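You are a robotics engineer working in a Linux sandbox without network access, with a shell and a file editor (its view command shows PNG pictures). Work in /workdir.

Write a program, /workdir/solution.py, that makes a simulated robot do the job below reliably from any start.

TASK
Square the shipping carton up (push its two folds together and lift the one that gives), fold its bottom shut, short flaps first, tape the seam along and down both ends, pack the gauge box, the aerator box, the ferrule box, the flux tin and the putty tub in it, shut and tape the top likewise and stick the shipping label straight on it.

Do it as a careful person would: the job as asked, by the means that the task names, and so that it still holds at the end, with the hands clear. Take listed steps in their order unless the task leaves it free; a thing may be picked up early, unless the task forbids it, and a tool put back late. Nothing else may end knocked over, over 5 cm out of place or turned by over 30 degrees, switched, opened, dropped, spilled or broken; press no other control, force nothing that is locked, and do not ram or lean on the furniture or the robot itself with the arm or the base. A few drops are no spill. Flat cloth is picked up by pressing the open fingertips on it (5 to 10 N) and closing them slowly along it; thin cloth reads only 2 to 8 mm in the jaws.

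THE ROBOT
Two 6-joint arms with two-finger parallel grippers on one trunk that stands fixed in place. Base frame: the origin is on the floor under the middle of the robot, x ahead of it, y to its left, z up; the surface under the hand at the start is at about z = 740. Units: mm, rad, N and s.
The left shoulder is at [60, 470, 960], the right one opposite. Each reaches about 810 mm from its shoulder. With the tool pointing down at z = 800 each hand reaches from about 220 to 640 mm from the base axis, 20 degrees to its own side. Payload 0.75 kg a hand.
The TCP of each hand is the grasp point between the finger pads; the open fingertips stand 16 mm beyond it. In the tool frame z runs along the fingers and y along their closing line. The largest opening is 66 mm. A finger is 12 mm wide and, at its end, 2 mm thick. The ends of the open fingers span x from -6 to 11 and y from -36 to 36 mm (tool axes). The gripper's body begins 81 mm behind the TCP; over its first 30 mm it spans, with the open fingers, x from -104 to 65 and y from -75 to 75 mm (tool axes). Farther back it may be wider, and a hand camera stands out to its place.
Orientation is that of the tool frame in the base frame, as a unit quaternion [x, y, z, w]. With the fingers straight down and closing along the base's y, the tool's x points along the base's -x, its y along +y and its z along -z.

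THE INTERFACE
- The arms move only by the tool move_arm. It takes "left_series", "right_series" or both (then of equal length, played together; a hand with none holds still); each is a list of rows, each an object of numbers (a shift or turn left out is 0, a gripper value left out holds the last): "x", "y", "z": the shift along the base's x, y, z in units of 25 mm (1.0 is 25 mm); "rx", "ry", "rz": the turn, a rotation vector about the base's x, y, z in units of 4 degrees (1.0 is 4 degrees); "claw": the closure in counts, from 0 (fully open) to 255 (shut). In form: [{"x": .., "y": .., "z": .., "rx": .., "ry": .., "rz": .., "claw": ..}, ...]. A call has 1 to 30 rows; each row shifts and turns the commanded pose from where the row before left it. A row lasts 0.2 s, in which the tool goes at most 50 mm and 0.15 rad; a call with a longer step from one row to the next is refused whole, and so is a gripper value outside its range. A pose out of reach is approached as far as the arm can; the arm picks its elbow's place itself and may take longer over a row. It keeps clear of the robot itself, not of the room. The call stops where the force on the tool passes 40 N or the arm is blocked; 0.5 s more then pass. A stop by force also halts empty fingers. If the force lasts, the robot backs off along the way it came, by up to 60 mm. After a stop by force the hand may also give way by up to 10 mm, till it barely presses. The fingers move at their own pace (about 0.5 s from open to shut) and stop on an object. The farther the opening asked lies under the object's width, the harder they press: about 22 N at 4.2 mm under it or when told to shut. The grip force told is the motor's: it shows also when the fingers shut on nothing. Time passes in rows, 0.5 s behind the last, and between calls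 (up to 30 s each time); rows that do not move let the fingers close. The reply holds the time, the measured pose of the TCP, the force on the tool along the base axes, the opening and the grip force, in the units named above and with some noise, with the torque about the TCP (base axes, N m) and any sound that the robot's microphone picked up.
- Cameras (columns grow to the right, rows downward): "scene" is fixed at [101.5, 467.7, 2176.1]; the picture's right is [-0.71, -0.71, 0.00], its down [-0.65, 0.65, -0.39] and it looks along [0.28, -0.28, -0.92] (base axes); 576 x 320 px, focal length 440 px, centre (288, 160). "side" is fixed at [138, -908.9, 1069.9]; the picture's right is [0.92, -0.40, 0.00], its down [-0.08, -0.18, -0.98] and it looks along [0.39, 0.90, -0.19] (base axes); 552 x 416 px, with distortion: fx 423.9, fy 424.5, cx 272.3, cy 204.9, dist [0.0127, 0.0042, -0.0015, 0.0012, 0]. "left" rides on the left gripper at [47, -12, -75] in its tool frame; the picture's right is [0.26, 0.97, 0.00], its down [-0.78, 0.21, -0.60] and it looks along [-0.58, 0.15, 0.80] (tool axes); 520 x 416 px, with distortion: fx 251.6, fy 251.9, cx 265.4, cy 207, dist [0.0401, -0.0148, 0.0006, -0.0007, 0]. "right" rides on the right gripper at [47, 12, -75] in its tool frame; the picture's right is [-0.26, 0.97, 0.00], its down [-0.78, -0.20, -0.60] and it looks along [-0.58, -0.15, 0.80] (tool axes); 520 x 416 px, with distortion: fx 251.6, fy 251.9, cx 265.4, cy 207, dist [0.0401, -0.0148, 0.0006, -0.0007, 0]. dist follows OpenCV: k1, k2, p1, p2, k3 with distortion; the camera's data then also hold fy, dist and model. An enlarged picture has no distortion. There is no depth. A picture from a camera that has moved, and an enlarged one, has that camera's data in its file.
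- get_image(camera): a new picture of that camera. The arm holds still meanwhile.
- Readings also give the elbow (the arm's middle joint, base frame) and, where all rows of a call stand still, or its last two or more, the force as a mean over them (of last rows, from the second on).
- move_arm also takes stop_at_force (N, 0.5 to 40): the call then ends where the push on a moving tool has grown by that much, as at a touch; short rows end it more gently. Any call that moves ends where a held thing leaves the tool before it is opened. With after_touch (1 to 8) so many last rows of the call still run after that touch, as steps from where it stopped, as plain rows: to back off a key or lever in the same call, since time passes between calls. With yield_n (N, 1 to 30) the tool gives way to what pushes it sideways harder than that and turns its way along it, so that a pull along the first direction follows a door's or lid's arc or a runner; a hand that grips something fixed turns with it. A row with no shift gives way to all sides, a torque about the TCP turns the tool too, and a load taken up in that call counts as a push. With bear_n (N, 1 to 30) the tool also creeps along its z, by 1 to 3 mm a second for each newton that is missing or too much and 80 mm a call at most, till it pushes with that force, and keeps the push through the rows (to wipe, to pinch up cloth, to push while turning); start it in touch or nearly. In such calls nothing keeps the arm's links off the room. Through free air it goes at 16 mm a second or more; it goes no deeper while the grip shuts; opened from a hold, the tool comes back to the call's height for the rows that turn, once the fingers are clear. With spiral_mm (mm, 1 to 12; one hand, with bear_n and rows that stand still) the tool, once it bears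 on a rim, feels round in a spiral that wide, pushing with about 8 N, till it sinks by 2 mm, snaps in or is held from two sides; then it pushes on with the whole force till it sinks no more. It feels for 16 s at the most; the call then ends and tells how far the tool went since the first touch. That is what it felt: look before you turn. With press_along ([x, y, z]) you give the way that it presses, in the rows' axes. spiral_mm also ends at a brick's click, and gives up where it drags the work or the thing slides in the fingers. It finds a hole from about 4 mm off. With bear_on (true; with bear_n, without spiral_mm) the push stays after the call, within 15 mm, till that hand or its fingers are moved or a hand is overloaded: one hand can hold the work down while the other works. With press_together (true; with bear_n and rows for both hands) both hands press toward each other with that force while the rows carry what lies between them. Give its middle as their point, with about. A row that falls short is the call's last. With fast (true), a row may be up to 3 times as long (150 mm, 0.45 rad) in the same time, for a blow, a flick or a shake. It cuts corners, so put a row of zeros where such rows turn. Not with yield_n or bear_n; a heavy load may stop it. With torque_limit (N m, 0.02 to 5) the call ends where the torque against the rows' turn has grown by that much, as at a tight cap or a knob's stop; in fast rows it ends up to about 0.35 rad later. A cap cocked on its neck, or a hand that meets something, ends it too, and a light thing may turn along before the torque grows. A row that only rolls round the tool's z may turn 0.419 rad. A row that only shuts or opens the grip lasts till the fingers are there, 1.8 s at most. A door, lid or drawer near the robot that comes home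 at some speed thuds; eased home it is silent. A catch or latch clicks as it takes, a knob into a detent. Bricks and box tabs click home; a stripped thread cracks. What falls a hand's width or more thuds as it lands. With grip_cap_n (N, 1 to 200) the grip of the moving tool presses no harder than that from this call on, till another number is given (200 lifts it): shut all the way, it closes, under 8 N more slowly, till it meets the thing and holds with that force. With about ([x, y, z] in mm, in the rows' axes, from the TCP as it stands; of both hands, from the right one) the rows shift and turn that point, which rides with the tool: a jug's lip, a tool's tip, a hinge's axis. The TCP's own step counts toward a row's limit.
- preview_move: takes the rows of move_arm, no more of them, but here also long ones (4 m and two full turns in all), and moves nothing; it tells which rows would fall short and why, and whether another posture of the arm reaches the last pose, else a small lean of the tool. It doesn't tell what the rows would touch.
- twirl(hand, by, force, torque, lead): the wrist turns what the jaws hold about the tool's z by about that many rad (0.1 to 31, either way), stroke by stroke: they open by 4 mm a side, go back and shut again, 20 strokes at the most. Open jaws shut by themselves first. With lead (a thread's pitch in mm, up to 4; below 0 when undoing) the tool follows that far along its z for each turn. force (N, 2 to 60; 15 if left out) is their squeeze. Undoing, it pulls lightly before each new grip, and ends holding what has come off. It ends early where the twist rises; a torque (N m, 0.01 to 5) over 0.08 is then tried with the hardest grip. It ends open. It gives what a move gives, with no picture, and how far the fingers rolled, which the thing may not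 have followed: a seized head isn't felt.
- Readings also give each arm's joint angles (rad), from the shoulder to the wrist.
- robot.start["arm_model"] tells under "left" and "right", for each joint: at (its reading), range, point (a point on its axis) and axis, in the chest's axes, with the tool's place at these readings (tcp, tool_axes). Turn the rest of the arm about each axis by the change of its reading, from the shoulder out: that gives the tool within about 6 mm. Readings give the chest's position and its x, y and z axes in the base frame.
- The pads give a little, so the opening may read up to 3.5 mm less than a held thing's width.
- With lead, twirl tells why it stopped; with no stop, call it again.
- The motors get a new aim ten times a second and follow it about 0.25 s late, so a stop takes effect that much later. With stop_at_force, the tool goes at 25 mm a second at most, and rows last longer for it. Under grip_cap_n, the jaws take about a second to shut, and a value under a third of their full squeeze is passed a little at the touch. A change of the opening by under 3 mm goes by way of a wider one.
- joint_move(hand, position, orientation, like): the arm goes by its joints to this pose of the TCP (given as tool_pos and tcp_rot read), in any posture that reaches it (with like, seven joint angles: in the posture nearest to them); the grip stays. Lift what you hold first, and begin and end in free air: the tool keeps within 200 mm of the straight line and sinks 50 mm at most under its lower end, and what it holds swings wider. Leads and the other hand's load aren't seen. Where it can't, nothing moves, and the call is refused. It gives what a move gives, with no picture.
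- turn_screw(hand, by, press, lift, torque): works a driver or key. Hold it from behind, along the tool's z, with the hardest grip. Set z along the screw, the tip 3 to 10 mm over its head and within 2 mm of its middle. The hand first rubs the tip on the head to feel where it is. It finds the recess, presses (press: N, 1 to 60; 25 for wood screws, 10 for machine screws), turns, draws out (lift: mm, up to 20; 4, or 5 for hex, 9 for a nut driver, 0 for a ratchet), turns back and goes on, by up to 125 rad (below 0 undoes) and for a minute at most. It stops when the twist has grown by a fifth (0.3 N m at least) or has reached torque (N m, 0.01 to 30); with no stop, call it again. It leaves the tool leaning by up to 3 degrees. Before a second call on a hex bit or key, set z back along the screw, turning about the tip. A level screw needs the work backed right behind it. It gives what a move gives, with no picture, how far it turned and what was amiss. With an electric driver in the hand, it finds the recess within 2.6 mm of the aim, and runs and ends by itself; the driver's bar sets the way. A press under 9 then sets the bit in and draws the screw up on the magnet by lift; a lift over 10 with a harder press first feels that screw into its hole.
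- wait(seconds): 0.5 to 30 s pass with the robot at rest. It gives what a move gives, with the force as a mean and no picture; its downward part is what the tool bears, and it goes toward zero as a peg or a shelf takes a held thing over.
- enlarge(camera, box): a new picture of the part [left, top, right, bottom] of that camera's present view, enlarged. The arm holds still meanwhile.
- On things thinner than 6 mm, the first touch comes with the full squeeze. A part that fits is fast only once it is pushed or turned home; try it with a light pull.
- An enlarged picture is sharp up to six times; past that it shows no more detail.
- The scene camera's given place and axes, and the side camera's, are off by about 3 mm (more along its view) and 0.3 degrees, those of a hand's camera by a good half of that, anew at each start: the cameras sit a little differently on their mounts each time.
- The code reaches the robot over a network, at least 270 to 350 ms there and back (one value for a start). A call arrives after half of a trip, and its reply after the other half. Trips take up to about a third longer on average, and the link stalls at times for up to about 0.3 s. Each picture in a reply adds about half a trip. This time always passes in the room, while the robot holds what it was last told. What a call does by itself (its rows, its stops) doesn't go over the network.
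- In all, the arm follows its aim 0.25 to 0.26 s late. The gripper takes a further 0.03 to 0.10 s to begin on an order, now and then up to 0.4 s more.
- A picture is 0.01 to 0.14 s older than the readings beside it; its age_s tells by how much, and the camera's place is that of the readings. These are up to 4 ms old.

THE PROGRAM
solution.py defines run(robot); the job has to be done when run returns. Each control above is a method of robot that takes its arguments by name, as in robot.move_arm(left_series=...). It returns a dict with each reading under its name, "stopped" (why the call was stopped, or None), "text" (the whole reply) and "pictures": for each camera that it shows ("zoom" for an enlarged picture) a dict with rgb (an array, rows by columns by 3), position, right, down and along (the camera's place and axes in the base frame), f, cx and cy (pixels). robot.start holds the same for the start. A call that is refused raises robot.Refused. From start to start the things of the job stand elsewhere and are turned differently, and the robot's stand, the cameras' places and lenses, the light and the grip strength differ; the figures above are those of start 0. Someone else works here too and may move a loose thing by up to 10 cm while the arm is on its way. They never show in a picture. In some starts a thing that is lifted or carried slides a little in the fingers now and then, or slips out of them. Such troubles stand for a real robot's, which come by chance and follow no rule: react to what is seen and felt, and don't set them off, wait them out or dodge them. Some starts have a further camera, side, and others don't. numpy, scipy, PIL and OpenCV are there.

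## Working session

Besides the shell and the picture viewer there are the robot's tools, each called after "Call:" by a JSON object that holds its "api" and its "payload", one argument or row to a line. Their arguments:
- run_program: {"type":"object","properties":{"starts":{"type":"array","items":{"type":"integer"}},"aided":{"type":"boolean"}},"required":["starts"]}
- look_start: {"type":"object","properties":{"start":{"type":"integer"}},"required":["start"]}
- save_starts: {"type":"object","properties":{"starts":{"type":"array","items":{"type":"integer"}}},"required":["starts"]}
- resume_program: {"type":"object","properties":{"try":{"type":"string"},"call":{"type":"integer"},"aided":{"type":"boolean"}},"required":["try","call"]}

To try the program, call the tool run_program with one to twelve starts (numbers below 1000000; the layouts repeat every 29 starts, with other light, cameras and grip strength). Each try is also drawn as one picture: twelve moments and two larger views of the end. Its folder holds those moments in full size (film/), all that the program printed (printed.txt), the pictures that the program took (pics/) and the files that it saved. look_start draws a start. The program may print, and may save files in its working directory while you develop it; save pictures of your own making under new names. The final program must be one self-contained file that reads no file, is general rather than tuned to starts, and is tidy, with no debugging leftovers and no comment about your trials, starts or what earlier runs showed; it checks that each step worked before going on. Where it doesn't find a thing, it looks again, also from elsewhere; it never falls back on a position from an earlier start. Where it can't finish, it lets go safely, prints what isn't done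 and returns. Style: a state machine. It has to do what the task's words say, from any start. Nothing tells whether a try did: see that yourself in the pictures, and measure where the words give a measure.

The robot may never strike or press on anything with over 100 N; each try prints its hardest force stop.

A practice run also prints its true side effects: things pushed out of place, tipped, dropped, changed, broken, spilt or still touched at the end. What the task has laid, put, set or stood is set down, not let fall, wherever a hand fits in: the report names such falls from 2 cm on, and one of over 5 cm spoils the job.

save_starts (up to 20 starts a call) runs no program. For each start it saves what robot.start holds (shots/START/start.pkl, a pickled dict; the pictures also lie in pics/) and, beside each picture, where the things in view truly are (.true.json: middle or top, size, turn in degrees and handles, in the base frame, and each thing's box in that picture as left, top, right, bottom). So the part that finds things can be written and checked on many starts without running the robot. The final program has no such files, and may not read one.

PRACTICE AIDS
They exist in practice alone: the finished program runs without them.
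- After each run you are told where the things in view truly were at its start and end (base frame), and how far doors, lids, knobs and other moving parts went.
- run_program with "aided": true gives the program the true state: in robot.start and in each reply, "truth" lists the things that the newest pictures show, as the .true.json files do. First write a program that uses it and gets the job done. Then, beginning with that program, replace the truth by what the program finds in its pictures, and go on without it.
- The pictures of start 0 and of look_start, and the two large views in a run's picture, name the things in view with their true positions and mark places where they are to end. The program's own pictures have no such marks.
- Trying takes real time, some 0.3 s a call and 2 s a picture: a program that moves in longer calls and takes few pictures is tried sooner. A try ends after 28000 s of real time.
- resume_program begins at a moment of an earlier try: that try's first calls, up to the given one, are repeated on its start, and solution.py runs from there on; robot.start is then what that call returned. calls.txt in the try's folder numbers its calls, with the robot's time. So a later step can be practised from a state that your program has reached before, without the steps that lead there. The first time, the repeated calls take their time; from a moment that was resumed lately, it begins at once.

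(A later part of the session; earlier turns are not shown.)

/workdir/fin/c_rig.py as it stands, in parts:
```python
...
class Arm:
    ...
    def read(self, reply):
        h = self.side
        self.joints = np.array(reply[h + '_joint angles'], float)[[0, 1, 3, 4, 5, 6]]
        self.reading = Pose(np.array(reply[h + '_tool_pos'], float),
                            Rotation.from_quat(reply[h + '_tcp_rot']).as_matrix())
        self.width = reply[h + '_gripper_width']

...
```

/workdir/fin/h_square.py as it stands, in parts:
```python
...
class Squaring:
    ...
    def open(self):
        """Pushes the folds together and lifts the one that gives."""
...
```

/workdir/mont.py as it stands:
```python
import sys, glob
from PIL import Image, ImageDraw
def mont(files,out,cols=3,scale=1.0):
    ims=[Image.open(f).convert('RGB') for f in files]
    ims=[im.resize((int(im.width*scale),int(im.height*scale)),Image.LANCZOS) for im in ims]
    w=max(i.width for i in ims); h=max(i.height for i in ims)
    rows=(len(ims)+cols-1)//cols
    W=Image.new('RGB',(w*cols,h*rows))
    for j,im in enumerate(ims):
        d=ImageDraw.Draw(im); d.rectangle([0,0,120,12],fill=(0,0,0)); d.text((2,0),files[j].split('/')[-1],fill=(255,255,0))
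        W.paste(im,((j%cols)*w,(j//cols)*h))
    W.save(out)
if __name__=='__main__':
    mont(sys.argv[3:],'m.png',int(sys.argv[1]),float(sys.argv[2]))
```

```bash
cd /workdir; cat lg.sh; cat sm.sh; cat pic.py; ./lg.sh 061_start7 194 216; ./lg.sh 061_start11 140 200 | tail -40
```

```text
#!/bin/bash
# lg.sh run from to : log lines of those calls
awk -v a=$2 -v b=$3 '/^== /{n=$2} n>=a && n<=b' /workdir/runs/$1/log.txt | grep -v '^## fit' | sed -E 's/\. / /g; s/\.\]/]/g; s/\[ +/[/g; s/ +/ /g; s/move_arm //; s/ trim\[-?0 -?0 -?0\]//; s/ push\[-?0 -?0 -?0\]//' | { [ -z "$Q" ] && sed -E 's/ q\[.*//' || cat; } | awk '/^== /{printf "\n%s",substr($0,4);next}{printf " |%s",substr($0,1,230)}'; echo
#!/bin/bash
# sm.sh run : states, results and troubles
for f in /workdir/runs/$1*/log.txt; do echo; echo "#### $f"; awk '/^== /{n=$2} /^## (TROUBLE|RESULT|ROLL|[a-z_]+ >)/{print n": "substr($0,4)}' $f | grep -E "${2:-.}" | sed -E 's/ cpu[0-9m]+//; s/, / /g; s/\.0//g; s/np.int64//g; s/np.float64//g; s/array//g; s/\. / /g; s/ +/ /g' | cut -c1-${3:-190}; done
"""pic.py cols scale run:from-to[:camera] ... : the enlarged pictures of those calls of my log"""
import sys,re,glob,os
def pics(run):
    calls=[(int(m[1]),m[2]) for m in re.finditer(r'^== (\d+) enlarge (\w+)',open(f'/workdir/runs/{run}/log.txt').read(),re.M)]
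    files=sorted(glob.glob(f'/workdir/runs/{run}/pics/*zoom.png'),key=lambda f:int(os.path.basename(f).split('_')[0]))
    return [(n,c,f) for (n,c),f in zip(calls,files[len(files)-len(calls):])]
if __name__=='__main__':
    out=[]
    for a in sys.argv[3:]:
        run,span,*cam=a.split(':'); lo,hi=(list(map(int,span.split('-')))*2)[:2]
        for n,c,f in pics(run):
            if lo<=n<=hi and (not cam or c[0] in cam[0]):
                g=f'/tmp/{run[-7:].replace("start","s")}_{n}{c[0]}.png'; os.system(f'cp {f} {g}'); out.append(g)
    print(*[os.path.basename(f) for f in out]); os.system(f'cd /workdir; python3 mont.py {sys.argv[1]} {sys.argv[2]} '+' '.join(out))

194 6 rl t427.8 | l p[474 176 827] miss[2 -2 5] r1 trim[1 -1 -2] F[-1 -0 -5] w0.0 | r p[484 -269 885] miss[0 1 4] r0 F[0 0 -4] w66.2 |## square > square cpu1m178 03:08 [481, 42, -89, 20] lw=18 [[484.0, 44.0, 742.0], -89.0, 0]
195 wait t429.4 |## MARK square@195
196 enlarge scene |## spot carton True [484 42.1 -89.8 19.6] true [484.0, 44.0, 742.0] -89.0 lw=18 
197 14 r t433.8 | r p[476 -251 878] miss[1 -1 1] r0 F[1 0 3] w66.2
198 1 l t435.0 | l p[477 175 832] miss[1 -3 1] r1 F[-1 0 -3] w0.0
199 enlarge scene |## spot carton True [484 41.9 -89.8 19.4] true [484.0, 44.0, 742.0] -89.0 lw=18 
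200 4 lr t437.5 | l p[481 175 759] miss[-0 -1 -2] r0 F[-7 3 3] w0.0 | r p[486 -251 830] miss[1 -0 0] r0 F[-8 -0 4] w66.2
201 2 l t438.8 | l p[482 175 758] miss[-1 -1 -1] r0 trim[-0 -1 -2] F[-6 2 4] w0.0
202 6 l t440.9 | l p[485 171 742] miss[-4 -7 -0] r1 trim[-0 -1 -2] F[-6 6 5] push[0 -2 -2] w0.0
203 4 l t442.6 | l p[486 169 742] miss[-5 -6 0] r1 trim[-0 -1 -2] F[-5 15 27] push[0 -8 -18] w0.0
204 7 r t444.9 | r p[487 -217 796] miss[0 -1 0] r0 F[-7 -2 4] w66.2
205 3 r t447.3 | r p[492 -225 797] miss[-5 7 -0] r1 F[-6 -7 4] w22.4
206 30 r t454.2 | r p[484 -85 902] miss[3 -1 1] r1 F[-8 -13 21] push[-0 6 -16] w44.5
207 1 r t455.2 | r p[484 -84 902] miss[3 -2 1] r1 F[-8 -12 20] push[-0 6 -16] w44.4
208 18 l t459.3 | l p[491 204 881] miss[-10 0 61] r2 trim[-0 -1 -2] F[2 3 4] w0.0 | !! stopped in row 16 (right hand): the held thing left the tool; the commanded pose is now the measured one
209 2 lr t460.6 | l p[479 198 922] miss[2 6 20] r1 trim[-0 -1 -2] F[1 1 -5] w0.0 | r p[466 -69 891] miss[21 -17 13] r4 F[8 5 -2] push[-0 6 -16] w35.6 | !! left hand out of reach, approached as far as the arm can: row 2 (row 2: joint 6 at its end (1 is at the shoulder); short by 21.0 mm and 0.017 rad)
210 1 lr t461.9 | l p[479 198 931] miss[2 6 11] r2 trim[-0 -1 -2] F[3 -1 -3] w0.0 | r p[486 -86 903] miss[1 0 1] r1 F[2 1 -4] push[-0 6 -16] w35.6 | !! left hand out of reach, approached as far as the arm can: row 1 (row 1: joint 6 at its end (1 is at the shoulder); short by 23.0 mm and 0.017 rad)
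211 20 lr t463.1 | l p[481 200 936] miss[0 4 6] r2 trim[-0 -1 -2] F[6 -1 -3] w0.0 | r p[491 -76 915] miss[-5 117 -63] r16 F[-10 -6 2] push[-0 0 -9] w35.6 | !! left hand out of reach, approached as far as the arm can: row 1 (row 1: joint 6 at its end (1 is at the shoulder); short by 20.0 mm and 0.035 rad)
212 19 lr t464.2 | l p[480 200 937] miss[1 4 5] r2 trim[-0 -1 -2] F[3 -1 -3] w0.0 | r p[471 -53 891] miss[16 94 -38] r14 F[-10 -7 1] push[-0 0 -9] w35.6 | !! left hand out of reach, approached as far as the arm can: row 1 (row 1: joint 6 at its end (1 is at the shoulder); short by 12.0 mm and 0.035 rad)
213 18 lr t465.9 | l p[481 201 938] miss[0 3 4] r2 trim[-0 -1 -2] F[4 -2 -4] w0.0 | r p[478 -49 901] miss[9 90 -49] r15 F[-9 -6 1] push[-0 0 -9] w40.3 | !! left hand out of reach, approached as far as the arm can: row 1 (row 1: joint 6 at its end (1 is at the shoulder); short by 12.0 mm and 0.035 rad)
214 17 lr t467.0 | l p[481 202 938] miss[0 2 4] r2 trim[-0 -1 -2] F[2 -2 -3] w0.0 | r p[482 -49 893] miss[5 91 -41] r14 F[-9 -7 1] push[-0 0 -9] w40.3 | !! left hand out of reach, approached as far as the arm can: row 1 (row 1: joint 6 at its end (1 is at the shoulder); short by 10.0 mm and 0.035 rad)
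215 16 lr t468.2 | l p[481 202 939] miss[0 2 3] r2 trim[-0 -1 -2] F[4 -2 -4] w0.0 | r p[475 -34 898] miss[12 75 -46] r13 F[-10 -7 1] push[-0 0 -9] w40.3 | !! left hand out of reach, approached as far as the arm can: row 1 (row 1: joint 6 at its end (1 is at the shoulder); short by 9.0 mm and 0.035 rad) |## TROUBLE square a move was cut short: left hand out of reach, approached as far as the arm can: row 1 (row 1: joint 6 at its end lw=27 [[484.0, 151.0, 742.0], -94.0, 0]
216 enlarge side |## lw=27 [[484.0, 151.0, 742.0], -94.0, 0]
161 18 l t342.0 | l p[481 168 833] miss[-2 0 2] r0 F[-6 2 2] w0.2
162 enlarge scene |## spot carton True [475.3 36.8 -91.9 2.5] true [479.0, 40.0, 742.0] -92.0 lw=2 
163 4 lr t344.4 | l p[476 171 754] miss[1 -2 3] r1 F[-4 2 3] w0.2 | r p[467 -269 760] miss[-2 1 1] r0 F[-6 -0 4] w66.0
164 2 lr t345.8 | l p[480 169 757] miss[-3 0 -0] r1 trim[1 -2 3] F[-6 2 1] w0.2 | r p[467 -270 758] miss[-1 1 3] r1 trim[-2 1 1] F[6 2 -2] w66.0
165 2 lr t347.2 | l p[477 170 755] miss[1 -1 2] r1 trim[-2 -2 3] F[6 -2 -3] w0.2 | r p[465 -269 762] miss[1 1 -1] r1 trim[-3 2 4] F[7 1 -5] w66.0
166 6 l t349.3 | l p[473 152 742] miss[4 6 0] r0 trim[-2 -2 3] F[-6 4 4] push[-0 -2 -2] w0.2
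167 4 l t351.1 | l p[474 150 741] miss[3 7 1] r0 trim[-2 -2 3] F[-1 9 20] push[-0 -8 -18] w0.2
168 9 r t353.8 | r p[470 -262 746] miss[-4 8 -5] r1 trim[-3 2 4] F[-6 -10 8] push[0 2 -0] w66.0
169 14 r t357.6 | r p[466 -254 772] miss[1 3 -2] r1 trim[-3 2 4] F[1 -14 -4] push[0 11 -1] w66.0
170 25 r t363.5 | r p[470 -120 911] miss[0 -8 -10] r2 trim[-3 2 4] F[-3 -8 7] push[0 5 -3] w65.9
171 wait t374.4
172 16 rl t378.6 | l p[478 157 741] miss[-1 2 1] r0 trim[-2 -2 3] F[-2 2 6] push[-0 -0 -4] w0.2 | r p[465 -246 800] miss[1 3 -1] r1 trim[-3 2 4] F[0 -1 4] w66.3
173 6 rl t380.9 | l p[475 168 831] miss[2 1 1] r1 trim[-2 -2 3] F[2 -1 -5] w0.2 | r p[463 -274 890] miss[3 1 -1] r0 trim[-3 2 4] F[1 -0 -4] w66.3 |## square > square cpu1m184 03:06 [475, 37, -92, 20] lw=20 [[482.0, 37.0, 742.0], -93.0, 0]
174 wait t382.3 |## MARK square@174
175 enlarge scene |## spot carton True [477.7 34.3 -93.3 19.8] true [482.0, 37.0, 742.0] -93.0 lw=20 
176 13 r t386.6 | r p[457 -260 879] miss[-0 1 2] r0 F[1 -0 2] w66.3
177 1 l t387.7 | l p[486 166 834] miss[-2 0 1] r0 F[-7 2 1] w0.2
178 enlarge scene |## spot carton True [478 34.6 -93.3 19.5] true [482.0, 37.0, 742.0] -93.0 lw=20 
179 4 lr t390.1 | l p[484 167 756] miss[-1 -0 1] r0 F[-0 1 4] w0.2 | r p[460 -261 827] miss[3 2 3] r1 F[-6 -2 3] w66.3
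180 2 lr t391.4 | l p[482 167 754] miss[1 -1 3] r0 trim[-1 -0 1] F[6 -2 -2] w0.2 | r p[467 -260 832] miss[-4 1 -2] r0 trim[3 2 3] F[-6 -2 1] w66.3
181 2 lr t392.8 | l p[481 168 754] miss[2 -1 3] r1 trim[-1 -1 4] F[0 -0 -5] w0.2 | r p[463 -259 828] miss[0 0 2] r1 trim[-1 3 1] F[4 -0 0] w66.3
182 6 l t395.0 | l p[482 149 744] miss[0 6 -2] r0 trim[-1 -1 4] F[-6 4 4] push[-0 -2 -2] w0.2
183 4 l t396.7 | l p[481 148 741] miss[1 7 1] r0 trim[-1 -1 4] F[2 5 16] push[-0 -8 -18] w0.2
184 7 r t399.0 | r p[464 -222 796] miss[1 -3 1] r0 trim[-1 3 1] F[-6 -2 4] w66.3
185 3 r t401.2 | r p[470 -230 796] miss[-5 4 0] r1 trim[-1 3 1] F[-3 -7 3] w23.8
186 30 r t408.6 | r p[490 -120 895] miss[-18 26 8] r2 trim[-1 3 1] F[-8 -26 18] push[0 6 -16] w39.2
187 1 r t409.7 | r p[491 -120 896] miss[-18 26 8] r2 trim[-1 3 1] F[-6 -25 17] push[0 6 -16] w38.7
188 18 l t412.9 | l p[484 167 834] miss[1 29 108] r0 trim[-1 -1 4] F[0 -0 3] w0.2 | !! stopped in row 12 (right hand): the held thing left the tool; the commanded pose is now the measured one
189 6 lr t415.5 | l p[485 193 951] miss[-1 3 -9] r1 trim[-1 -1 4] F[0 -1 -5] w0.2 | r p[457 -82 887] miss[16 -11 16] r3 trim[-1 3 1] F[8 5 -3] push[0 6 -16] w32.5
190 20 r t420.4 | r p[482 27 845] miss[-2 6 7] r2 trim[-1 3 1] F[-12 -13 0] push[0 0 -9] w60.2
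191 wait t433.4
192 18 r t434.9 | r p[479 24 855] miss[-8 -158 119] r15 trim[-1 3 1] F[-11 -11 -1] w59.7 | !! stopped in row 4 (right hand): the held thing left the tool; the commanded pose is now the measured one
193 14 lr t438.7 | l p[485 194 954] miss[-1 2 -12] r1 trim[-1 -1 4] F[-1 -0 1] w0.2 | r p[471 -124 990] miss[-1 -10 -15] r2 trim[-1 3 1] F[0 -0 -4] w66.3 |## square > square cpu1m184 03:07 [478, 34, -93, 87] lw=2 [[499.0, 239.0, 742.0], -93.0, 0]
194 wait t440.1 |## MARK square@194
195 enlarge scene |## spot carton False [477.7 34.3 -93.3 87 ] true [499.0, 239.0, 742.0] -93.0 lw=2 
196 15 l t445.1 | l p[219 398 999] miss[-2 1 -12] r1 F[3 -1 2] w0.2
197 15 r t449.0 | r p[208 -392 1000] miss[1 -8 -15] r2 F[3 2 2] w66.3
198 enlarge scene |## spot carton False [477.7 34.3 -93.3 87 ] true [499.0, 239.0, 742.0] -93.0 lw=2 
199 10 l t453.1 | l p[201 189 945] miss[1 1 2] r0 F[-3 5 -1] w0.2
200 10 r t456.2 | r p[195 -191 944] miss[-1 2 1] r1 F[-2 -6 -1] w66.3
```

```bash
cd /workdir; cat fin/a_base.py fin/c_rig.py
```

```text
import copy
import itertools
import math
import re
from collections import Counter, namedtuple

import cv2
import numpy as np
from scipy.ndimage import map_coordinates
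from scipy.optimize import least_squares
from scipy.spatial.transform import Rotation

# ---------------------------------------------------------------- geometry (mm, degrees, N)

TABLE = 740.0
SIDES = LEFT, RIGHT = 'left', 'right'
SIGN, OTHER = {LEFT: 1.0, RIGHT: -1.0}, {LEFT: RIGHT, RIGHT: LEFT}
X, Y, Z = np.eye(3)
ZERO = np.zeros(3)
TIP = 16.0 * Z
CUBE = np.array(list(itertools.product((-1.0, 1.0), repeat=3)))

# Where a hand is to be, the force it is to push with there, and its opening (None: as it is).
Pose = namedtuple('Pose', 'p R push gap', defaults=(ZERO, None))
Box = namedtuple('Box', 'centre R half')


class Trouble(Exception):
    """A step did not go as planned."""


def vec(*a):
    return np.array(a, float)


def norm(v):
    return float(np.linalg.norm(v))


def unit(v):
    return np.asarray(v, float) / norm(v)


def sin(deg):
    return math.sin(math.radians(deg))


def cos(deg):
    return math.cos(math.radians(deg))


def heading(deg):
    return vec(cos(deg), sin(deg), 0)


def bearing(v):
    return math.degrees(math.atan2(v[1], v[0]))


def wrap(deg, period=360):
    return (deg + period / 2) % period - period / 2


def level(p, z):
    return vec(p[0], p[1], z)


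def spin(w):
    """The rotation by the vector w (rad)."""
    return cv2.Rodrigues(np.asarray(w, float))[0]


def rot(axis, deg):
    return spin(unit(axis) * math.radians(deg))


def turn_between(A, B):
    """The rotation vector (rad) that takes A to B."""
    return Rotation.from_matrix(B @ A.T).as_rotvec()


def angle(A, B):
    return math.degrees(math.acos(np.clip((np.trace(B @ A.T) - 1) / 2, -1, 1)))


def aim(z, y=None, x=None):
    """The tool's orientation with the fingers along z and the closing line near y, or its x near x."""
    z = unit(z)
    x = unit(np.cross(np.cross(z, x) if y is None else y, z))
    return np.column_stack([x, np.cross(z, x), z])


def lean(way, dip):
    """Fingers pointing along a level direction and down by dip, closing level, the camera below."""
    return aim(way * cos(dip) - Z * sin(dip), x=-way * sin(dip) - Z * cos(dip))


def touch(point, R, tip=TIP, push=ZERO, gap=None):
    """The pose that brings a point of the tool to a point of the room."""
    return Pose(point - R @ np.asarray(tip, float), R, push, gap)


def shifted(pose, by):
    return Pose(pose.p + by, pose.R, ZERO, pose.gap)


def blend(a, b, t, point=ZERO):
    """The pose at t on the way from a to b, on which the given point of the tool goes straight."""
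    R = spin(turn_between(a.R, b.R) * t) @ a.R
    p = (a.p + a.R @ point) * (1 - t) + (b.p + b.R @ point) * t - R @ point
    return Pose(p, R, a.push * (1 - t) + b.push * t, b.gap)


def upright(centre, yaw, size):
    return Box(np.asarray(centre, float), rot(Z, yaw), np.asarray(size, float) / 2)


def corners(box):
    return box.centre + (CUBE * box.half) @ box.R.T


def bounds(points):
    """The box round a symmetric set of points."""
    centre = points.mean(0)
    R = np.linalg.svd(points - centre, full_matrices=False)[2].T
    return Box(centre, R, np.abs((points - centre) @ R).max(0))


def distance(points, box):
    """Signed distance of points from a box."""
    q = np.abs((points - box.centre) @ box.R) - box.half
    return np.linalg.norm(np.maximum(q, 0), axis=-1) + np.minimum(q.max(-1), 0)


# ---------------------------------------------------------------- moving the arms

LAG = np.radians([0.3, 0.6, 0.5, 0.22, 0.18, 0.28])   # by which friction keeps each joint behind its aim
STIFFNESS = vec(70, 220, 220, 35, 65, 12) * 1000      # N mm / rad
SAG = (3.6, 4.0, 5.0)                                 # weight of upper arm, forearm and hand that the motors leave
OPEN = 66.0


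class Arm:
    """One arm: what it reads, how far that is off, and what it was last told."""

    def __init__(self, side, reply):
        self.side = side
        self.error = np.zeros(9)   # of the joints' readings (degrees) and of the shoulder's place
        self.let_go()
        self.read(reply)
        self.restart()
        self.told, self.lapsed = self.command(self.goal), False   # it hangs under its aim from the outset

    def let_go(self):
        self.point, self.weight, self.held = TIP, 0.0, ()

    def read(self, reply):
        h = self.side
        self.joints = np.array(reply[h + '_joint angles'], float)[[0, 1, 3, 4, 5, 6]]
        self.reading = Pose(np.array(reply[h + '_tool_pos'], float),
                            Rotation.from_quat(reply[h + '_tcp_rot']).as_matrix())
        self.width = reply[h + '_gripper_width']

    def correct(self, pose, joints, error=None):
        """The true pose of something that rides on the hand, from the pose read for it."""
        error = self.error if error is None else error
        p0, R0 = forward(self.side, joints)[:2]
        p1, R1 = forward(self.side, joints + np.radians(error[:6]))[:2]
        D = R1 @ R0.T
        return Pose(p1 + error[6:] + D @ (pose.p - p0), D @ pose.R)

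    def recalibrate(self, error):
        self.q = self.q + np.radians(error - self.error)[:6]
        self.error = error
        self.goal = self.pose_in(self.q)

    def pose_in(self, q):
        p, R = forward(self.side, q)[:2]
        return Pose(p + self.error[6:], R)

    def pose(self):
        return self.correct(self.reading, self.joints)

    def miss(self):
        """From where the tool's working point is to where it should be."""
        now = self.pose()
        return self.goal.p - now.p + (self.goal.R - now.R) @ self.point

    def laden(self):
        return bool(self.held or self.weight)

    def restart(self, keep_aim=False):
        """The robot has made the measured pose the commanded one; the next call puts the arm back on its aim."""
        self.told, self.lapsed, self.play = self.reading, True, np.zeros(6)
        self.q = self.joints + np.radians(self.error[:6])
        if not keep_aim:
            self.goal, self.trim = self.pose(), np.zeros(3)
        if not self.laden():
            self.gap = self.width

    def reckon(self):
        """A free hand that rests far from its aim shows that a stop has left the commanded pose elsewhere than thought."""
        now = self.pose()
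        self.told = Pose(self.told.p + now.p - self.goal.p, now.R @ self.goal.R.T @ self.told.R)

    def balls(self, q=None):
        return arm_balls(self.side, self.q if q is None else q, self.gap, self.held)

    def command(self, pose):
        """The pose to ask for so that the soft arm gets to this one and pushes as wanted."""
        q = posture_near(self.side, Pose(pose.p + self.trim - self.error[6:], pose.R), self.q)
        self.play = np.clip(self.play + (q - self.q) / math.radians(0.4), -1, 1)
        self.q = q
        p, R, axes, joints = forward(self.side, q)
        torque = np.cross(axes, p + R @ self.point - joints) @ pose.push
        loads = [((joints[1] + joints[2]) / 2, SAG[0], 2), ((joints[2] + joints[3]) / 2, SAG[1], 3),
                 (joints[3] + 90 * R[:, 2], SAG[2], 6), (p + R @ self.point / 2, self.weight, 6)]
        for centre, weight, n in loads:
            torque[:n] += np.cross(axes[:n], centre - joints[:n])[:, 2] * weight
        return Pose(*forward(self.side, q - np.radians(self.error[:6]) + LAG * self.play + torque / STIFFNESS)[:2])

    def row(self, pose):
        """The next row of move_arm on the way to a pose."""
        want = self.command(pose)
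        shift, turn = want.p - self.told.p, turn_between(self.told.R, want.R)
        shift *= min(1, 49 / (norm(shift) + 1e-9))
        turn *= min(1, 0.148 / (norm(turn) + 1e-9))
        self.told, self.goal, self.lapsed = Pose(self.told.p + shift, spin(turn) @ self.told.R), pose, False
        steps = zip(('x', 'y', 'z', 'rx', 'ry', 'rz'), [*shift / 25, *np.degrees(turn) / 4])
        row = {name: float(step) for name, step in steps if abs(step) > 1e-6}
        if pose.gap is not None and abs(pose.gap - self.gap) > 3:
            row['claw'], self.gap = claw(pose.gap), pose.gap
        return row


def claw(gap):
    return round(255 * (1 - min(max(gap, 0), OPEN) / OPEN))


class Rig:
    """Both arms and the cameras; `room` holds the boxes that free moves keep away from."""

    def __init__(self, robot):
        self.robot = robot
        self.arm = {h: Arm(h, robot.start) for h in SIDES}
        self.room = {'trunk': [TRUNK], 'table': [upright((600, 0, TABLE - 200), 0, (800, 1500, 400))]}
        self.heard = []

    def call(self, name, **arguments):
        reply = getattr(self.robot, name)(**arguments)
        for arm in self.arm.values():
            if arm.side + '_tool_pos' in reply:
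                arm.read(reply)
        self.heard += [line[7:] for line in reply['text'].split('\n') if line.startswith('heard')]
        return reply

    def play(self, series, patience=4):
        """Plays a pose a row, and goes on after harmless stops; says why it was cut short, if it was."""
        while True:
            count = len(next(iter(series.values())))
            if not count:
                return None
            moving = set(series)
            series = {**{h: [arm.goal] * count for h, arm in self.arm.items() if arm.lapsed}, **series}
            reply = self.call('move_arm', **{h + '_series': list(map(self.arm[h].row, series[h][:30])) for h in series})
            why = reply['stopped'] or next((line for line in reply['text'].split('\n') if 'out of reach' in line), None)
            done = 30
            if why:
                blamed = [h for h in SIDES if h + ' hand' in why] or SIDES
                short = re.search(r'short by ([\d.]+) mm', why)
                harmless = (float(short[1]) < 25 if short else 'left the tool' in why
                            and not any(self.arm[h].laden() for h in blamed))
                for h in SIDES if reply['stopped'] else series:
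                    arm = self.arm[h]
                    arm.restart(harmless and patience > 0 or h not in (*moving, *blamed))
                    if not reply['stopped']:
                        arm.told = arm.command(arm.pose()._replace(push=arm.goal.push))
                if not harmless or patience == 0:
                    return why
                done, patience = min(int(re.search(r'row (\d+)', why)[1]), count - 1) or 1, patience - 1
            series = {h: series[h][done:] for h in moving}

    def move(self, paths, step=35, turn=7, still=0, must=True, patience=4):
        """Leads each hand through its poses, the two in step, by at most step mm and turn degrees a row."""
        paths = {h: [path] if isinstance(path, Pose) else path for h, path in paths.items()}
        series = {h: [self.arm[h].goal._replace(gap=self.arm[h].gap)] for h in paths}
        for i in range(max(map(len, paths.values()))):
            legs = {h: (series[h][-1], path[min(i, len(path) - 1)]) for h, path in paths.items()}
            n = max(1, *(math.ceil(max((norm(b.p - a.p) + 1.5 * norm(b.push - a.push)) / step, angle(a.R, b.R) / turn))
                         for a, b in legs.values()))
            for h, (a, b) in legs.items():
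                change = 0 if b.gap is None else b.gap - a.gap
                stages = max(1, int(abs(change) / 5))
                series[h] += [blend(a, b, k / n, self.arm[h].point)._replace(gap=a.gap + change * (k * stages // n) / stages)
                              for k in range(1, n + 1)]
        why = self.play({h: poses[1:] + poses[-1:] * still for h, poses in series.items()}, patience)
        if why and must:
            raise Trouble('a move was cut short: ' + why[:90])
        return not why

    def go(self, h, *poses, **pace):
        return self.move({h: list(poses)}, **pace)

    def shift(self, h, by, **pace):
        return self.go(h, shifted(self.arm[h].goal, by), **pace)

    def settle(self, *hands, rounds=2, within=1.5):
        """Takes out what the free hands are still off their aim."""
        for limit in [within] + [2.5] * (rounds - 1) + [6]:
            off = [h for h in hands if norm(self.arm[h].miss()) > limit]
            if not off:
                return
            for h in off:
                self.nudge(h, self.arm[h].miss())
            self.move({h: self.arm[h].goal for h in off}, still=1)

    def nudge(self, h, by):
        trim = self.arm[h].trim + by
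        self.arm[h].trim = trim * min(1, 30 / (norm(trim) + 1e-9))

    def follow(self, paths, limit=math.inf, **pace):
        """Like move, but makes up after each pose for what the work has held the hands back by, up to a limit."""
        before = {h: self.arm[h].trim for h in paths}
        for i in range(max(map(len, paths.values()))):
            poses = {h: path[min(i, len(path) - 1)] for h, path in paths.items()}
            if not self.move(poses, must=False, **pace):
                self.move(poses, **pace)
            for h in paths:
                if norm(self.arm[h].miss()) > limit:
                    raise Trouble(f'something holds the {h} hand back')
                self.nudge(h, 0.6 * self.arm[h].miss())
        for h in paths:
            self.arm[h].trim = before[h]

    def see_through(self, paths, **pace):
        """Like move, for a load that must not be left in mid-air: after a stop it goes on from the nearest pose."""
        for _ in range(3):
            if self.move(paths, must=False, **pace):
                return
            h = next(iter(paths))
            now = self.arm[h].goal
            i = np.argmin([norm(pose.p - now.p) + 2 * angle(pose.R, now.R) for pose in paths[h]])
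            paths = {h: path[min(i + 1, len(path) - 1):] for h, path in paths.items()}

    def back_off(self):
        """Takes the pressure off and draws the hands away; only a thing that one hand holds stays in it."""
        ways = {}
        for h, arm in self.arm.items():
            arm.goal, arm.trim, arm.lapsed = arm.pose(), np.zeros(3), True
            if not arm.held:
                arm.let_go()
            if clearance(arm.balls(), self.obstacles(('trunk',))) < 40:
                back = ZERO if arm.held else -45 * arm.goal.R[:, 2]
                ways[h] = [shifted(arm.goal, back), shifted(arm.goal, back + 70 * Z + 20 * unit(shoulder(h) - arm.goal.p))]
        pinching = {h: min(arm.width + 25, OPEN) for h, arm in self.arm.items() if not arm.held and 1.5 < arm.width < 30}
        if pinching:
            self.grip(pinching)
        if ways:
            self.move(ways, step=15, must=False)

    def grip(self, gaps):
        """Opens or shuts resting hands; a gap of zero grips hard."""
        for h in gaps:
            self.arm[h].gap = math.inf
        self.play({h: [self.arm[h].goal._replace(gap=gap)] * 3 for h, gap in gaps.items()})

    def holds(self, h, width, leeway=6):
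        return max(width - leeway, 1) < self.arm[h].width < min(width + leeway, OPEN - 3)

    def clasp(self, h, width, leeway=6):
        """Shuts a hand; tells whether something of that width is in it."""
        self.grip({h: 0})
        return self.holds(h, width, leeway)

    def wait(self, seconds):
        self.call('wait', seconds=seconds)

    def obstacles(self, but=()):
        return [box for name, boxes in self.room.items() if name not in but for box in boxes]

    def rate(self, h, poses, but=None, squeeze=0):
        """The best posture to begin the poses in, and a mark for them that is above zero if they can be done."""
        best = None
        for q in postures(h, poses[0]):
            way = trace(h, poses, q)
            mark = min(ease(way), 0.3)
            if but is not None and mark > 0:
                gap = OPEN if poses[0].gap is None else poses[0].gap
                balls = np.vstack([arm_balls(h, k, gap, self.arm[h].held) for k in way])
                mark = min(mark, (clearance(balls, self.obstacles(but)) + squeeze) / 60)
            mark *= 1 - (0.03 * np.abs(q - self.arm[h].q).sum() + 0.4 * (q[4] < 0)) * np.sign(mark)
            if best is None or mark > best[0]:
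                best = mark, q
        return best

    def enter(self, h, *plans, but=None, bias=0.0):
        """Goes through free air to the first pose of the best plan, and tells which that is."""
        marks = [self.rate(h, plan, but) for plan in plans]
        i = max(range(len(plans)), key=lambda k: marks[k][0] - bias * k)
        if marks[i][0] < -0.08:
            raise Trouble(f'the {h} arm has no good way to do the next move')
        self.travel(h, marks[i][1], plans[i][0].gap)
        return i

    def routes(self, h, q):
        """Lists of postures from the present one to q, the shorter ones first."""
        def raised(k, by):
            p, R = forward(h, k)[:2]
            inward = unit(level(shoulder(h) - p, 0))
            for back in (0, 40, 80, 120):
                high = posture_near(h, Pose(p + by * Z + back * inward, R), k)
                if high[2] > 0.5 and np.abs(high - k).max() < 1.2 and (np.clip(high, Q_MIN, Q_MAX) == high).all():
                    return high
            return k - vec(0, by / 450, 0, 0, 0, 0)

        now = self.arm[h].q
        yield [now, q]
        for a, b in sorted(itertools.product((0, 70, 150, 250), repeat=2), key=sum)[1:]:
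            yield [now, raised(now, a), raised(q, b), q]
        for a, yaw in itertools.product((70, 150), ((now[0] + q[0]) / 2, 0.2)):
            start, end = raised(now, a), raised(q, a)
            yield [now, start, vec(yaw, -0.6, 1.9, *start[3:]), vec(yaw, -0.6, 1.9, *end[3:]), end, q]

    def travel(self, h, q, gap=None):
        """Takes the arm to a posture by a way that keeps clear of the room and of the other arm."""
        arm, other, boxes = self.arm[h], self.arm[OTHER[h]].balls(), self.obstacles()
        ends = [clearance(arm.balls(k), boxes, other) for k in (arm.q, q)]
        best = None
        for route in self.routes(h, q):
            way = [k for a, b in zip(route, route[1:]) for k in between(a, b)]
            room = [clearance(arm.balls(k), boxes, other) - min(25, ends[0] + 4 * i, ends[1] + 4 * (len(way) - 1 - i))
                    for i, k in enumerate(way)]
            if best is None or min(room, default=0) > best[0]:
                best = min(room, default=0), way
            if best[0] > -3:
                break
        if best[0] < -20:
            raise Trouble(f'no free way for the {h} arm')
        arm.trim = np.zeros(3)
        for bent_up, way in itertools.groupby(best[1] or [q], key=lambda k: k[4] > 0):
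            way = list(way)
            if bent_up != (arm.q[4] > 0):
                self.jump(h, way[0])
            if (not self.go(h, *map(arm.pose_in, way), step=48, turn=8.4, must=False, patience=0)
                    or np.abs(arm.joints - way[-1]).max() > 0.5):
                self.jump(h, way[-1])
        if norm(arm.miss()) > 8:
            arm.reckon()
        if gap is not None and abs(gap - arm.gap) > 3:
            self.grip({h: gap})

    def jump(self, h, q):
        """Lets the robot itself find the way to a posture."""
        arm = self.arm[h]
        arm.q, pose = q, arm.pose_in(q)
        want = arm.command(pose)
        try:
            reply = self.call('joint_move', hand=h, position=want.p.tolist(), like=np.insert(q, 2, 0).tolist(),
                              orientation=Rotation.from_matrix(want.R).as_quat().tolist())
        except self.robot.Refused as refusal:
            arm.q = arm.joints + np.radians(arm.error[:6])
            raise Trouble(f'the {h} arm cannot get there: {refusal}')
        arm.told, arm.goal, arm.lapsed = want, pose, False
        if reply['stopped']:
            for each in self.arm.values():
                each.restart(each is not arm)
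            raise Trouble('a move was cut short: ' + reply['stopped'][:90])
```

```bash
cd /workdir; cat > bendlog.py <<'E'
import re,sys,subprocess
for run in sys.argv[1:]:
    L=open(f'/workdir/runs/{run}/log.txt').read()
    n=0; marks=[]
    for l in L.split('\n'):
        if l.startswith('== '): n=int(l.split()[1])
        if l.startswith('## square >') or l.startswith('## TROUBLE square'): marks.append(n)
    if len(marks)<2: continue
    out=subprocess.run(['./lg.sh',run,str(marks[0]+2),str(min(marks[1],marks[0]+24))],capture_output=True,text=True).stdout
    lines=out.strip().split('\n')
    k=[i for i,l in enumerate(lines) if 'push[' in l and '-18]' in l]
    print('####',run); print(lines[0][:120])
    for l in lines[(k[0] if k else 0):]:
        l=re.sub(r' trim\[[^]]*\]','',l); l=re.sub(r' t\d+\.\d','',l); print(l[:215])
E
python3 bendlog.py 061_start31 061_start13 061_start14 061_start30 061_start10 061_start12
```

```text
#### 061_start31
146 enlarge scene |## spot carton True [480 -37.5 -91.7 23 ] true [478.0, -39.0, 742.0] -91.0 lw=20 
153 4 l | l p[487 89 742] miss[-6 -6 -0] r1 F[-5 17 28] push[-0 -8 -18] w0.0
154 7 r | r p[472 -299 794] miss[3 1 3] r1 F[-5 -1 4] w66.1
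155 3 r | r p[474 -299 795] miss[1 1 2] r1 F[-6 -1 2] w20.9
156 30 r | r p[475 -166 900] miss[4 0 3] r1 F[-10 -12 21] push[0 6 -16] w42.8
157 1 r | r p[475 -166 900] miss[4 0 3] r1 F[-10 -11 21] push[0 6 -16] w42.7
158 18 l | l p[491 123 868] miss[-9 2 74] r1 F[-0 2 1] w0.0 | !! stopped in row 15 (right hand): the held thing left the tool; the commanded pose is now the measured one
159 3 lr | l p[483 120 945] miss[-0 4 -3] r1 F[0 1 -5] w0.0 | r p[464 -157 891] miss[15 -9 12] r3 F[9 3 -3] push[0 6 -16] w35.1
160 20 r | r p[479 -44 851] miss[4 5 2] r2 F[-7 -6 0] push[0 0 -9] w60.1
161 wait
162 18 r | r p[483 -204 991] miss[-5 -1 -16] r2 F[0 -0 -5] w66.1 |## square > square cpu1m178 03:06 [480, -37, -92, 87] ft=1 lw=20 [[478.0, -39.0, 742.0], -91.0, 0]
#### 061_start13
183 enlarge scene |## spot carton True [463.6 48.8 -90.6 3.8] true [460.0, 47.0, 742.0] -91.0 lw=2 
191 4 l | l p[460 166 739] miss[2 4 3] r1 F[-6 10 21] push[-0 -8 -18] w0.0
192 9 r | r p[468 -248 744] miss[-7 5 -3] r1 F[-7 -11 13] push[0 3 -0] w66.1
193 15 r | r p[462 -238 771] miss[-1 -2 -1] r1 F[2 -15 -4] push[0 14 -1] w66.1
194 25 r | r p[465 -111 909] miss[-3 -5 -8] r1 F[-5 -8 7] push[0 5 -3] w65.8
195 wait
196 16 rl | l p[465 171 740] miss[-2 -0 2] r1 F[2 0 3] push[-0 -0 -4] w0.0 | r p[462 -231 799] miss[-1 1 -0] r0 F[2 0 4] w66.0
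197 6 rl | l p[460 183 830] miss[3 -2 2] r1 F[-1 -1 -5] w0.0 | r p[462 -263 888] miss[-2 2 1] r1 F[-0 1 -5] w66.0 |## square > square cpu1m180 03:07 [464, 49, -91, 20] lw=20 [[460.0, 50.0, 742.0], -91.0, 0]
#### 061_start14
273 enlarge scene |## spot carton True [430.3 -40.6 -97.9 24.3] true [433.0, -37.0, 742.0] -98.0 bt=-2 fb=1 lw=24 
280 4 l | l p[441 78 740] miss[4 2 2] r0 F[-4 12 24] push[-1 -8 -18] w0.0
281 7 r | r p[397 -298 797] miss[-1 -1 -0] r0 F[-5 -2 4] w65.9
282 3 r | r p[402 -298 799] miss[-5 -1 -2] r1 F[-1 -3 5] w25.7
283 30 r | r p[409 -222 893] miss[6 55 10] r2 F[3 1 0] push[1 6 -16] w26.4 | !! stopped in row 21 (right hand): the held thing left the tool; the commanded pose is now the measured one
284 10 lr | l p[440 76 740] miss[4 3 2] r1 F[12 -2 2] push[-1 -8 -18] w0.0 | r p[410 -166 899] miss[5 -1 4] r1 F[-6 -9 15] push[1 6 -16] w44.4
285 18 l | l p[454 116 951] miss[-4 4 -9] r1 F[0 0 -5] w0.0
286 20 r | r p[428 -49 837] miss[4 7 15] r2 F[-6 -7 1] push[0 0 -9] w60.4
287 wait
288 18 r | r p[411 -207 978] miss[-1 -1 -4] r1 F[0 0 -5] w65.8 |## square > square cpu1m180 03:10 [430, -41, -98, 87] fb=1 lw=26 rt=1 [[443.0, 86.0, 742.0], -99.0, 0]
#### 061_start30
173 enlarge scene |## spot carton True [478.3 -40.4 -90.9 21.4] true [477.0, -43.0, 742.0] -91.0 lw=21 
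182 4 l | l p[475 74 746] miss[3 6 -4] r1 F[-4 9 21] push[-0 -8 -18] w0.0
183 7 r | r p[475 -299 796] miss[2 -1 1] r0 F[-1 -1 3] w66.0
184 3 r | r p[477 -307 795] miss[-1 6 2] r1 F[-2 -4 3] w23.4
185 30 r | r p[489 -199 893] miss[-11 30 10] r2 F[-8 -25 17] push[0 6 -16] w43.8
186 1 r | r p[490 -198 893] miss[-11 30 10] r2 F[-8 -25 17] push[0 6 -16] w43.2
187 18 l | l p[481 112 745] miss[-3 10 197] r3 F[-7 4 4] w0.0 | !! stopped in row 7 (right hand): the held thing left the tool; the commanded pose is now the measured one
188 11 lr | l p[486 123 785] miss[-8 -1 157] r7 F[-2 2 0] w0.0 | r p[482 -177 904] miss[-3 8 -0] r1 F[0 1 0] push[0 6 -16] w33.6 | !! stopped in row 6 (left hand): the force on the tool passed its limit at 40 N (the
#### 061_start10
186 enlarge scene |## spot carton True [479.1 19.9 -89.9 19.7] true [479.0, 20.0, 742.0] -90.0 lw=19 
194 4 l | l p[471 140 740] miss[5 1 2] r1 F[-5 14 22] push[0 -8 -18] w0.1
195 7 r | r p[482 -242 797] miss[-0 1 -0] r0 F[-8 -2 3] w66.2
196 3 r | r p[484 -242 797] miss[-2 1 -0] r0 F[-4 -1 3] w23.4
197 30 r | r p[478 -109 902] miss[4 1 2] r1 F[-8 -11 20] push[-0 6 -16] w42.5
198 1 r | r p[479 -107 902] miss[3 -1 1] r1 F[-6 -10 19] push[-0 6 -16] w42.5
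199 18 l | l p[474 183 941] miss[3 -1 1] r0 F[-2 1 -5] w0.1
200 20 r | r p[485 11 853] miss[-4 8 -1] r0 F[-10 -11 11] push[-0 0 -9] w61.0
201 wait
202 18 r | r p[480 -149 974] miss[2 1 1] r1 F[-1 0 -5] w65.6 |## square > square cpu1m180 03:07 [479, 20, -90, 87] lw=91 [[481.0, 11.0, 742.0], -91.0, 0]
#### 061_start12
186 enlarge scene |## spot carton True [480.1 -39.4 -91.3 19.4] true [483.0, -33.0, 742.0] -91.0 lw=19 
193 4 l | l p[479 81 740] miss[1 1 2] r0 F[-4 11 23] push[-0 -8 -18] w0.0
194 7 r | r p[478 -300 797] miss[-1 0 -1] r1 F[-7 -2 2] w66.0
195 3 r | r p[480 -299 798] miss[-3 -1 -1] r0 F[-3 -2 3] w22.8
196 30 r | r p[479 -168 901] miss[1 -0 2] r1 F[-6 -9 17] push[0 6 -16] w40.0
197 1 r | r p[479 -167 901] miss[1 -0 2] r1 F[-6 -8 18] push[0 6 -16] w40.0
198 18 l | l p[481 124 939] miss[1 -1 3] r0 F[-0 0 -5] w0.0
199 20 r | r p[486 -48 852] miss[-3 7 1] r1 F[-8 -10 10] push[0 0 -9] w60.4
200 wait
201 18 r | r p[480 -208 975] miss[-1 0 -1] r1 F[-0 0 -4] w65.8 |## square > square cpu1m177 03:07 [480, -39, -91, 87] lw=93 [[484.0, -36.0, 742.0], -92.0, 0]
```

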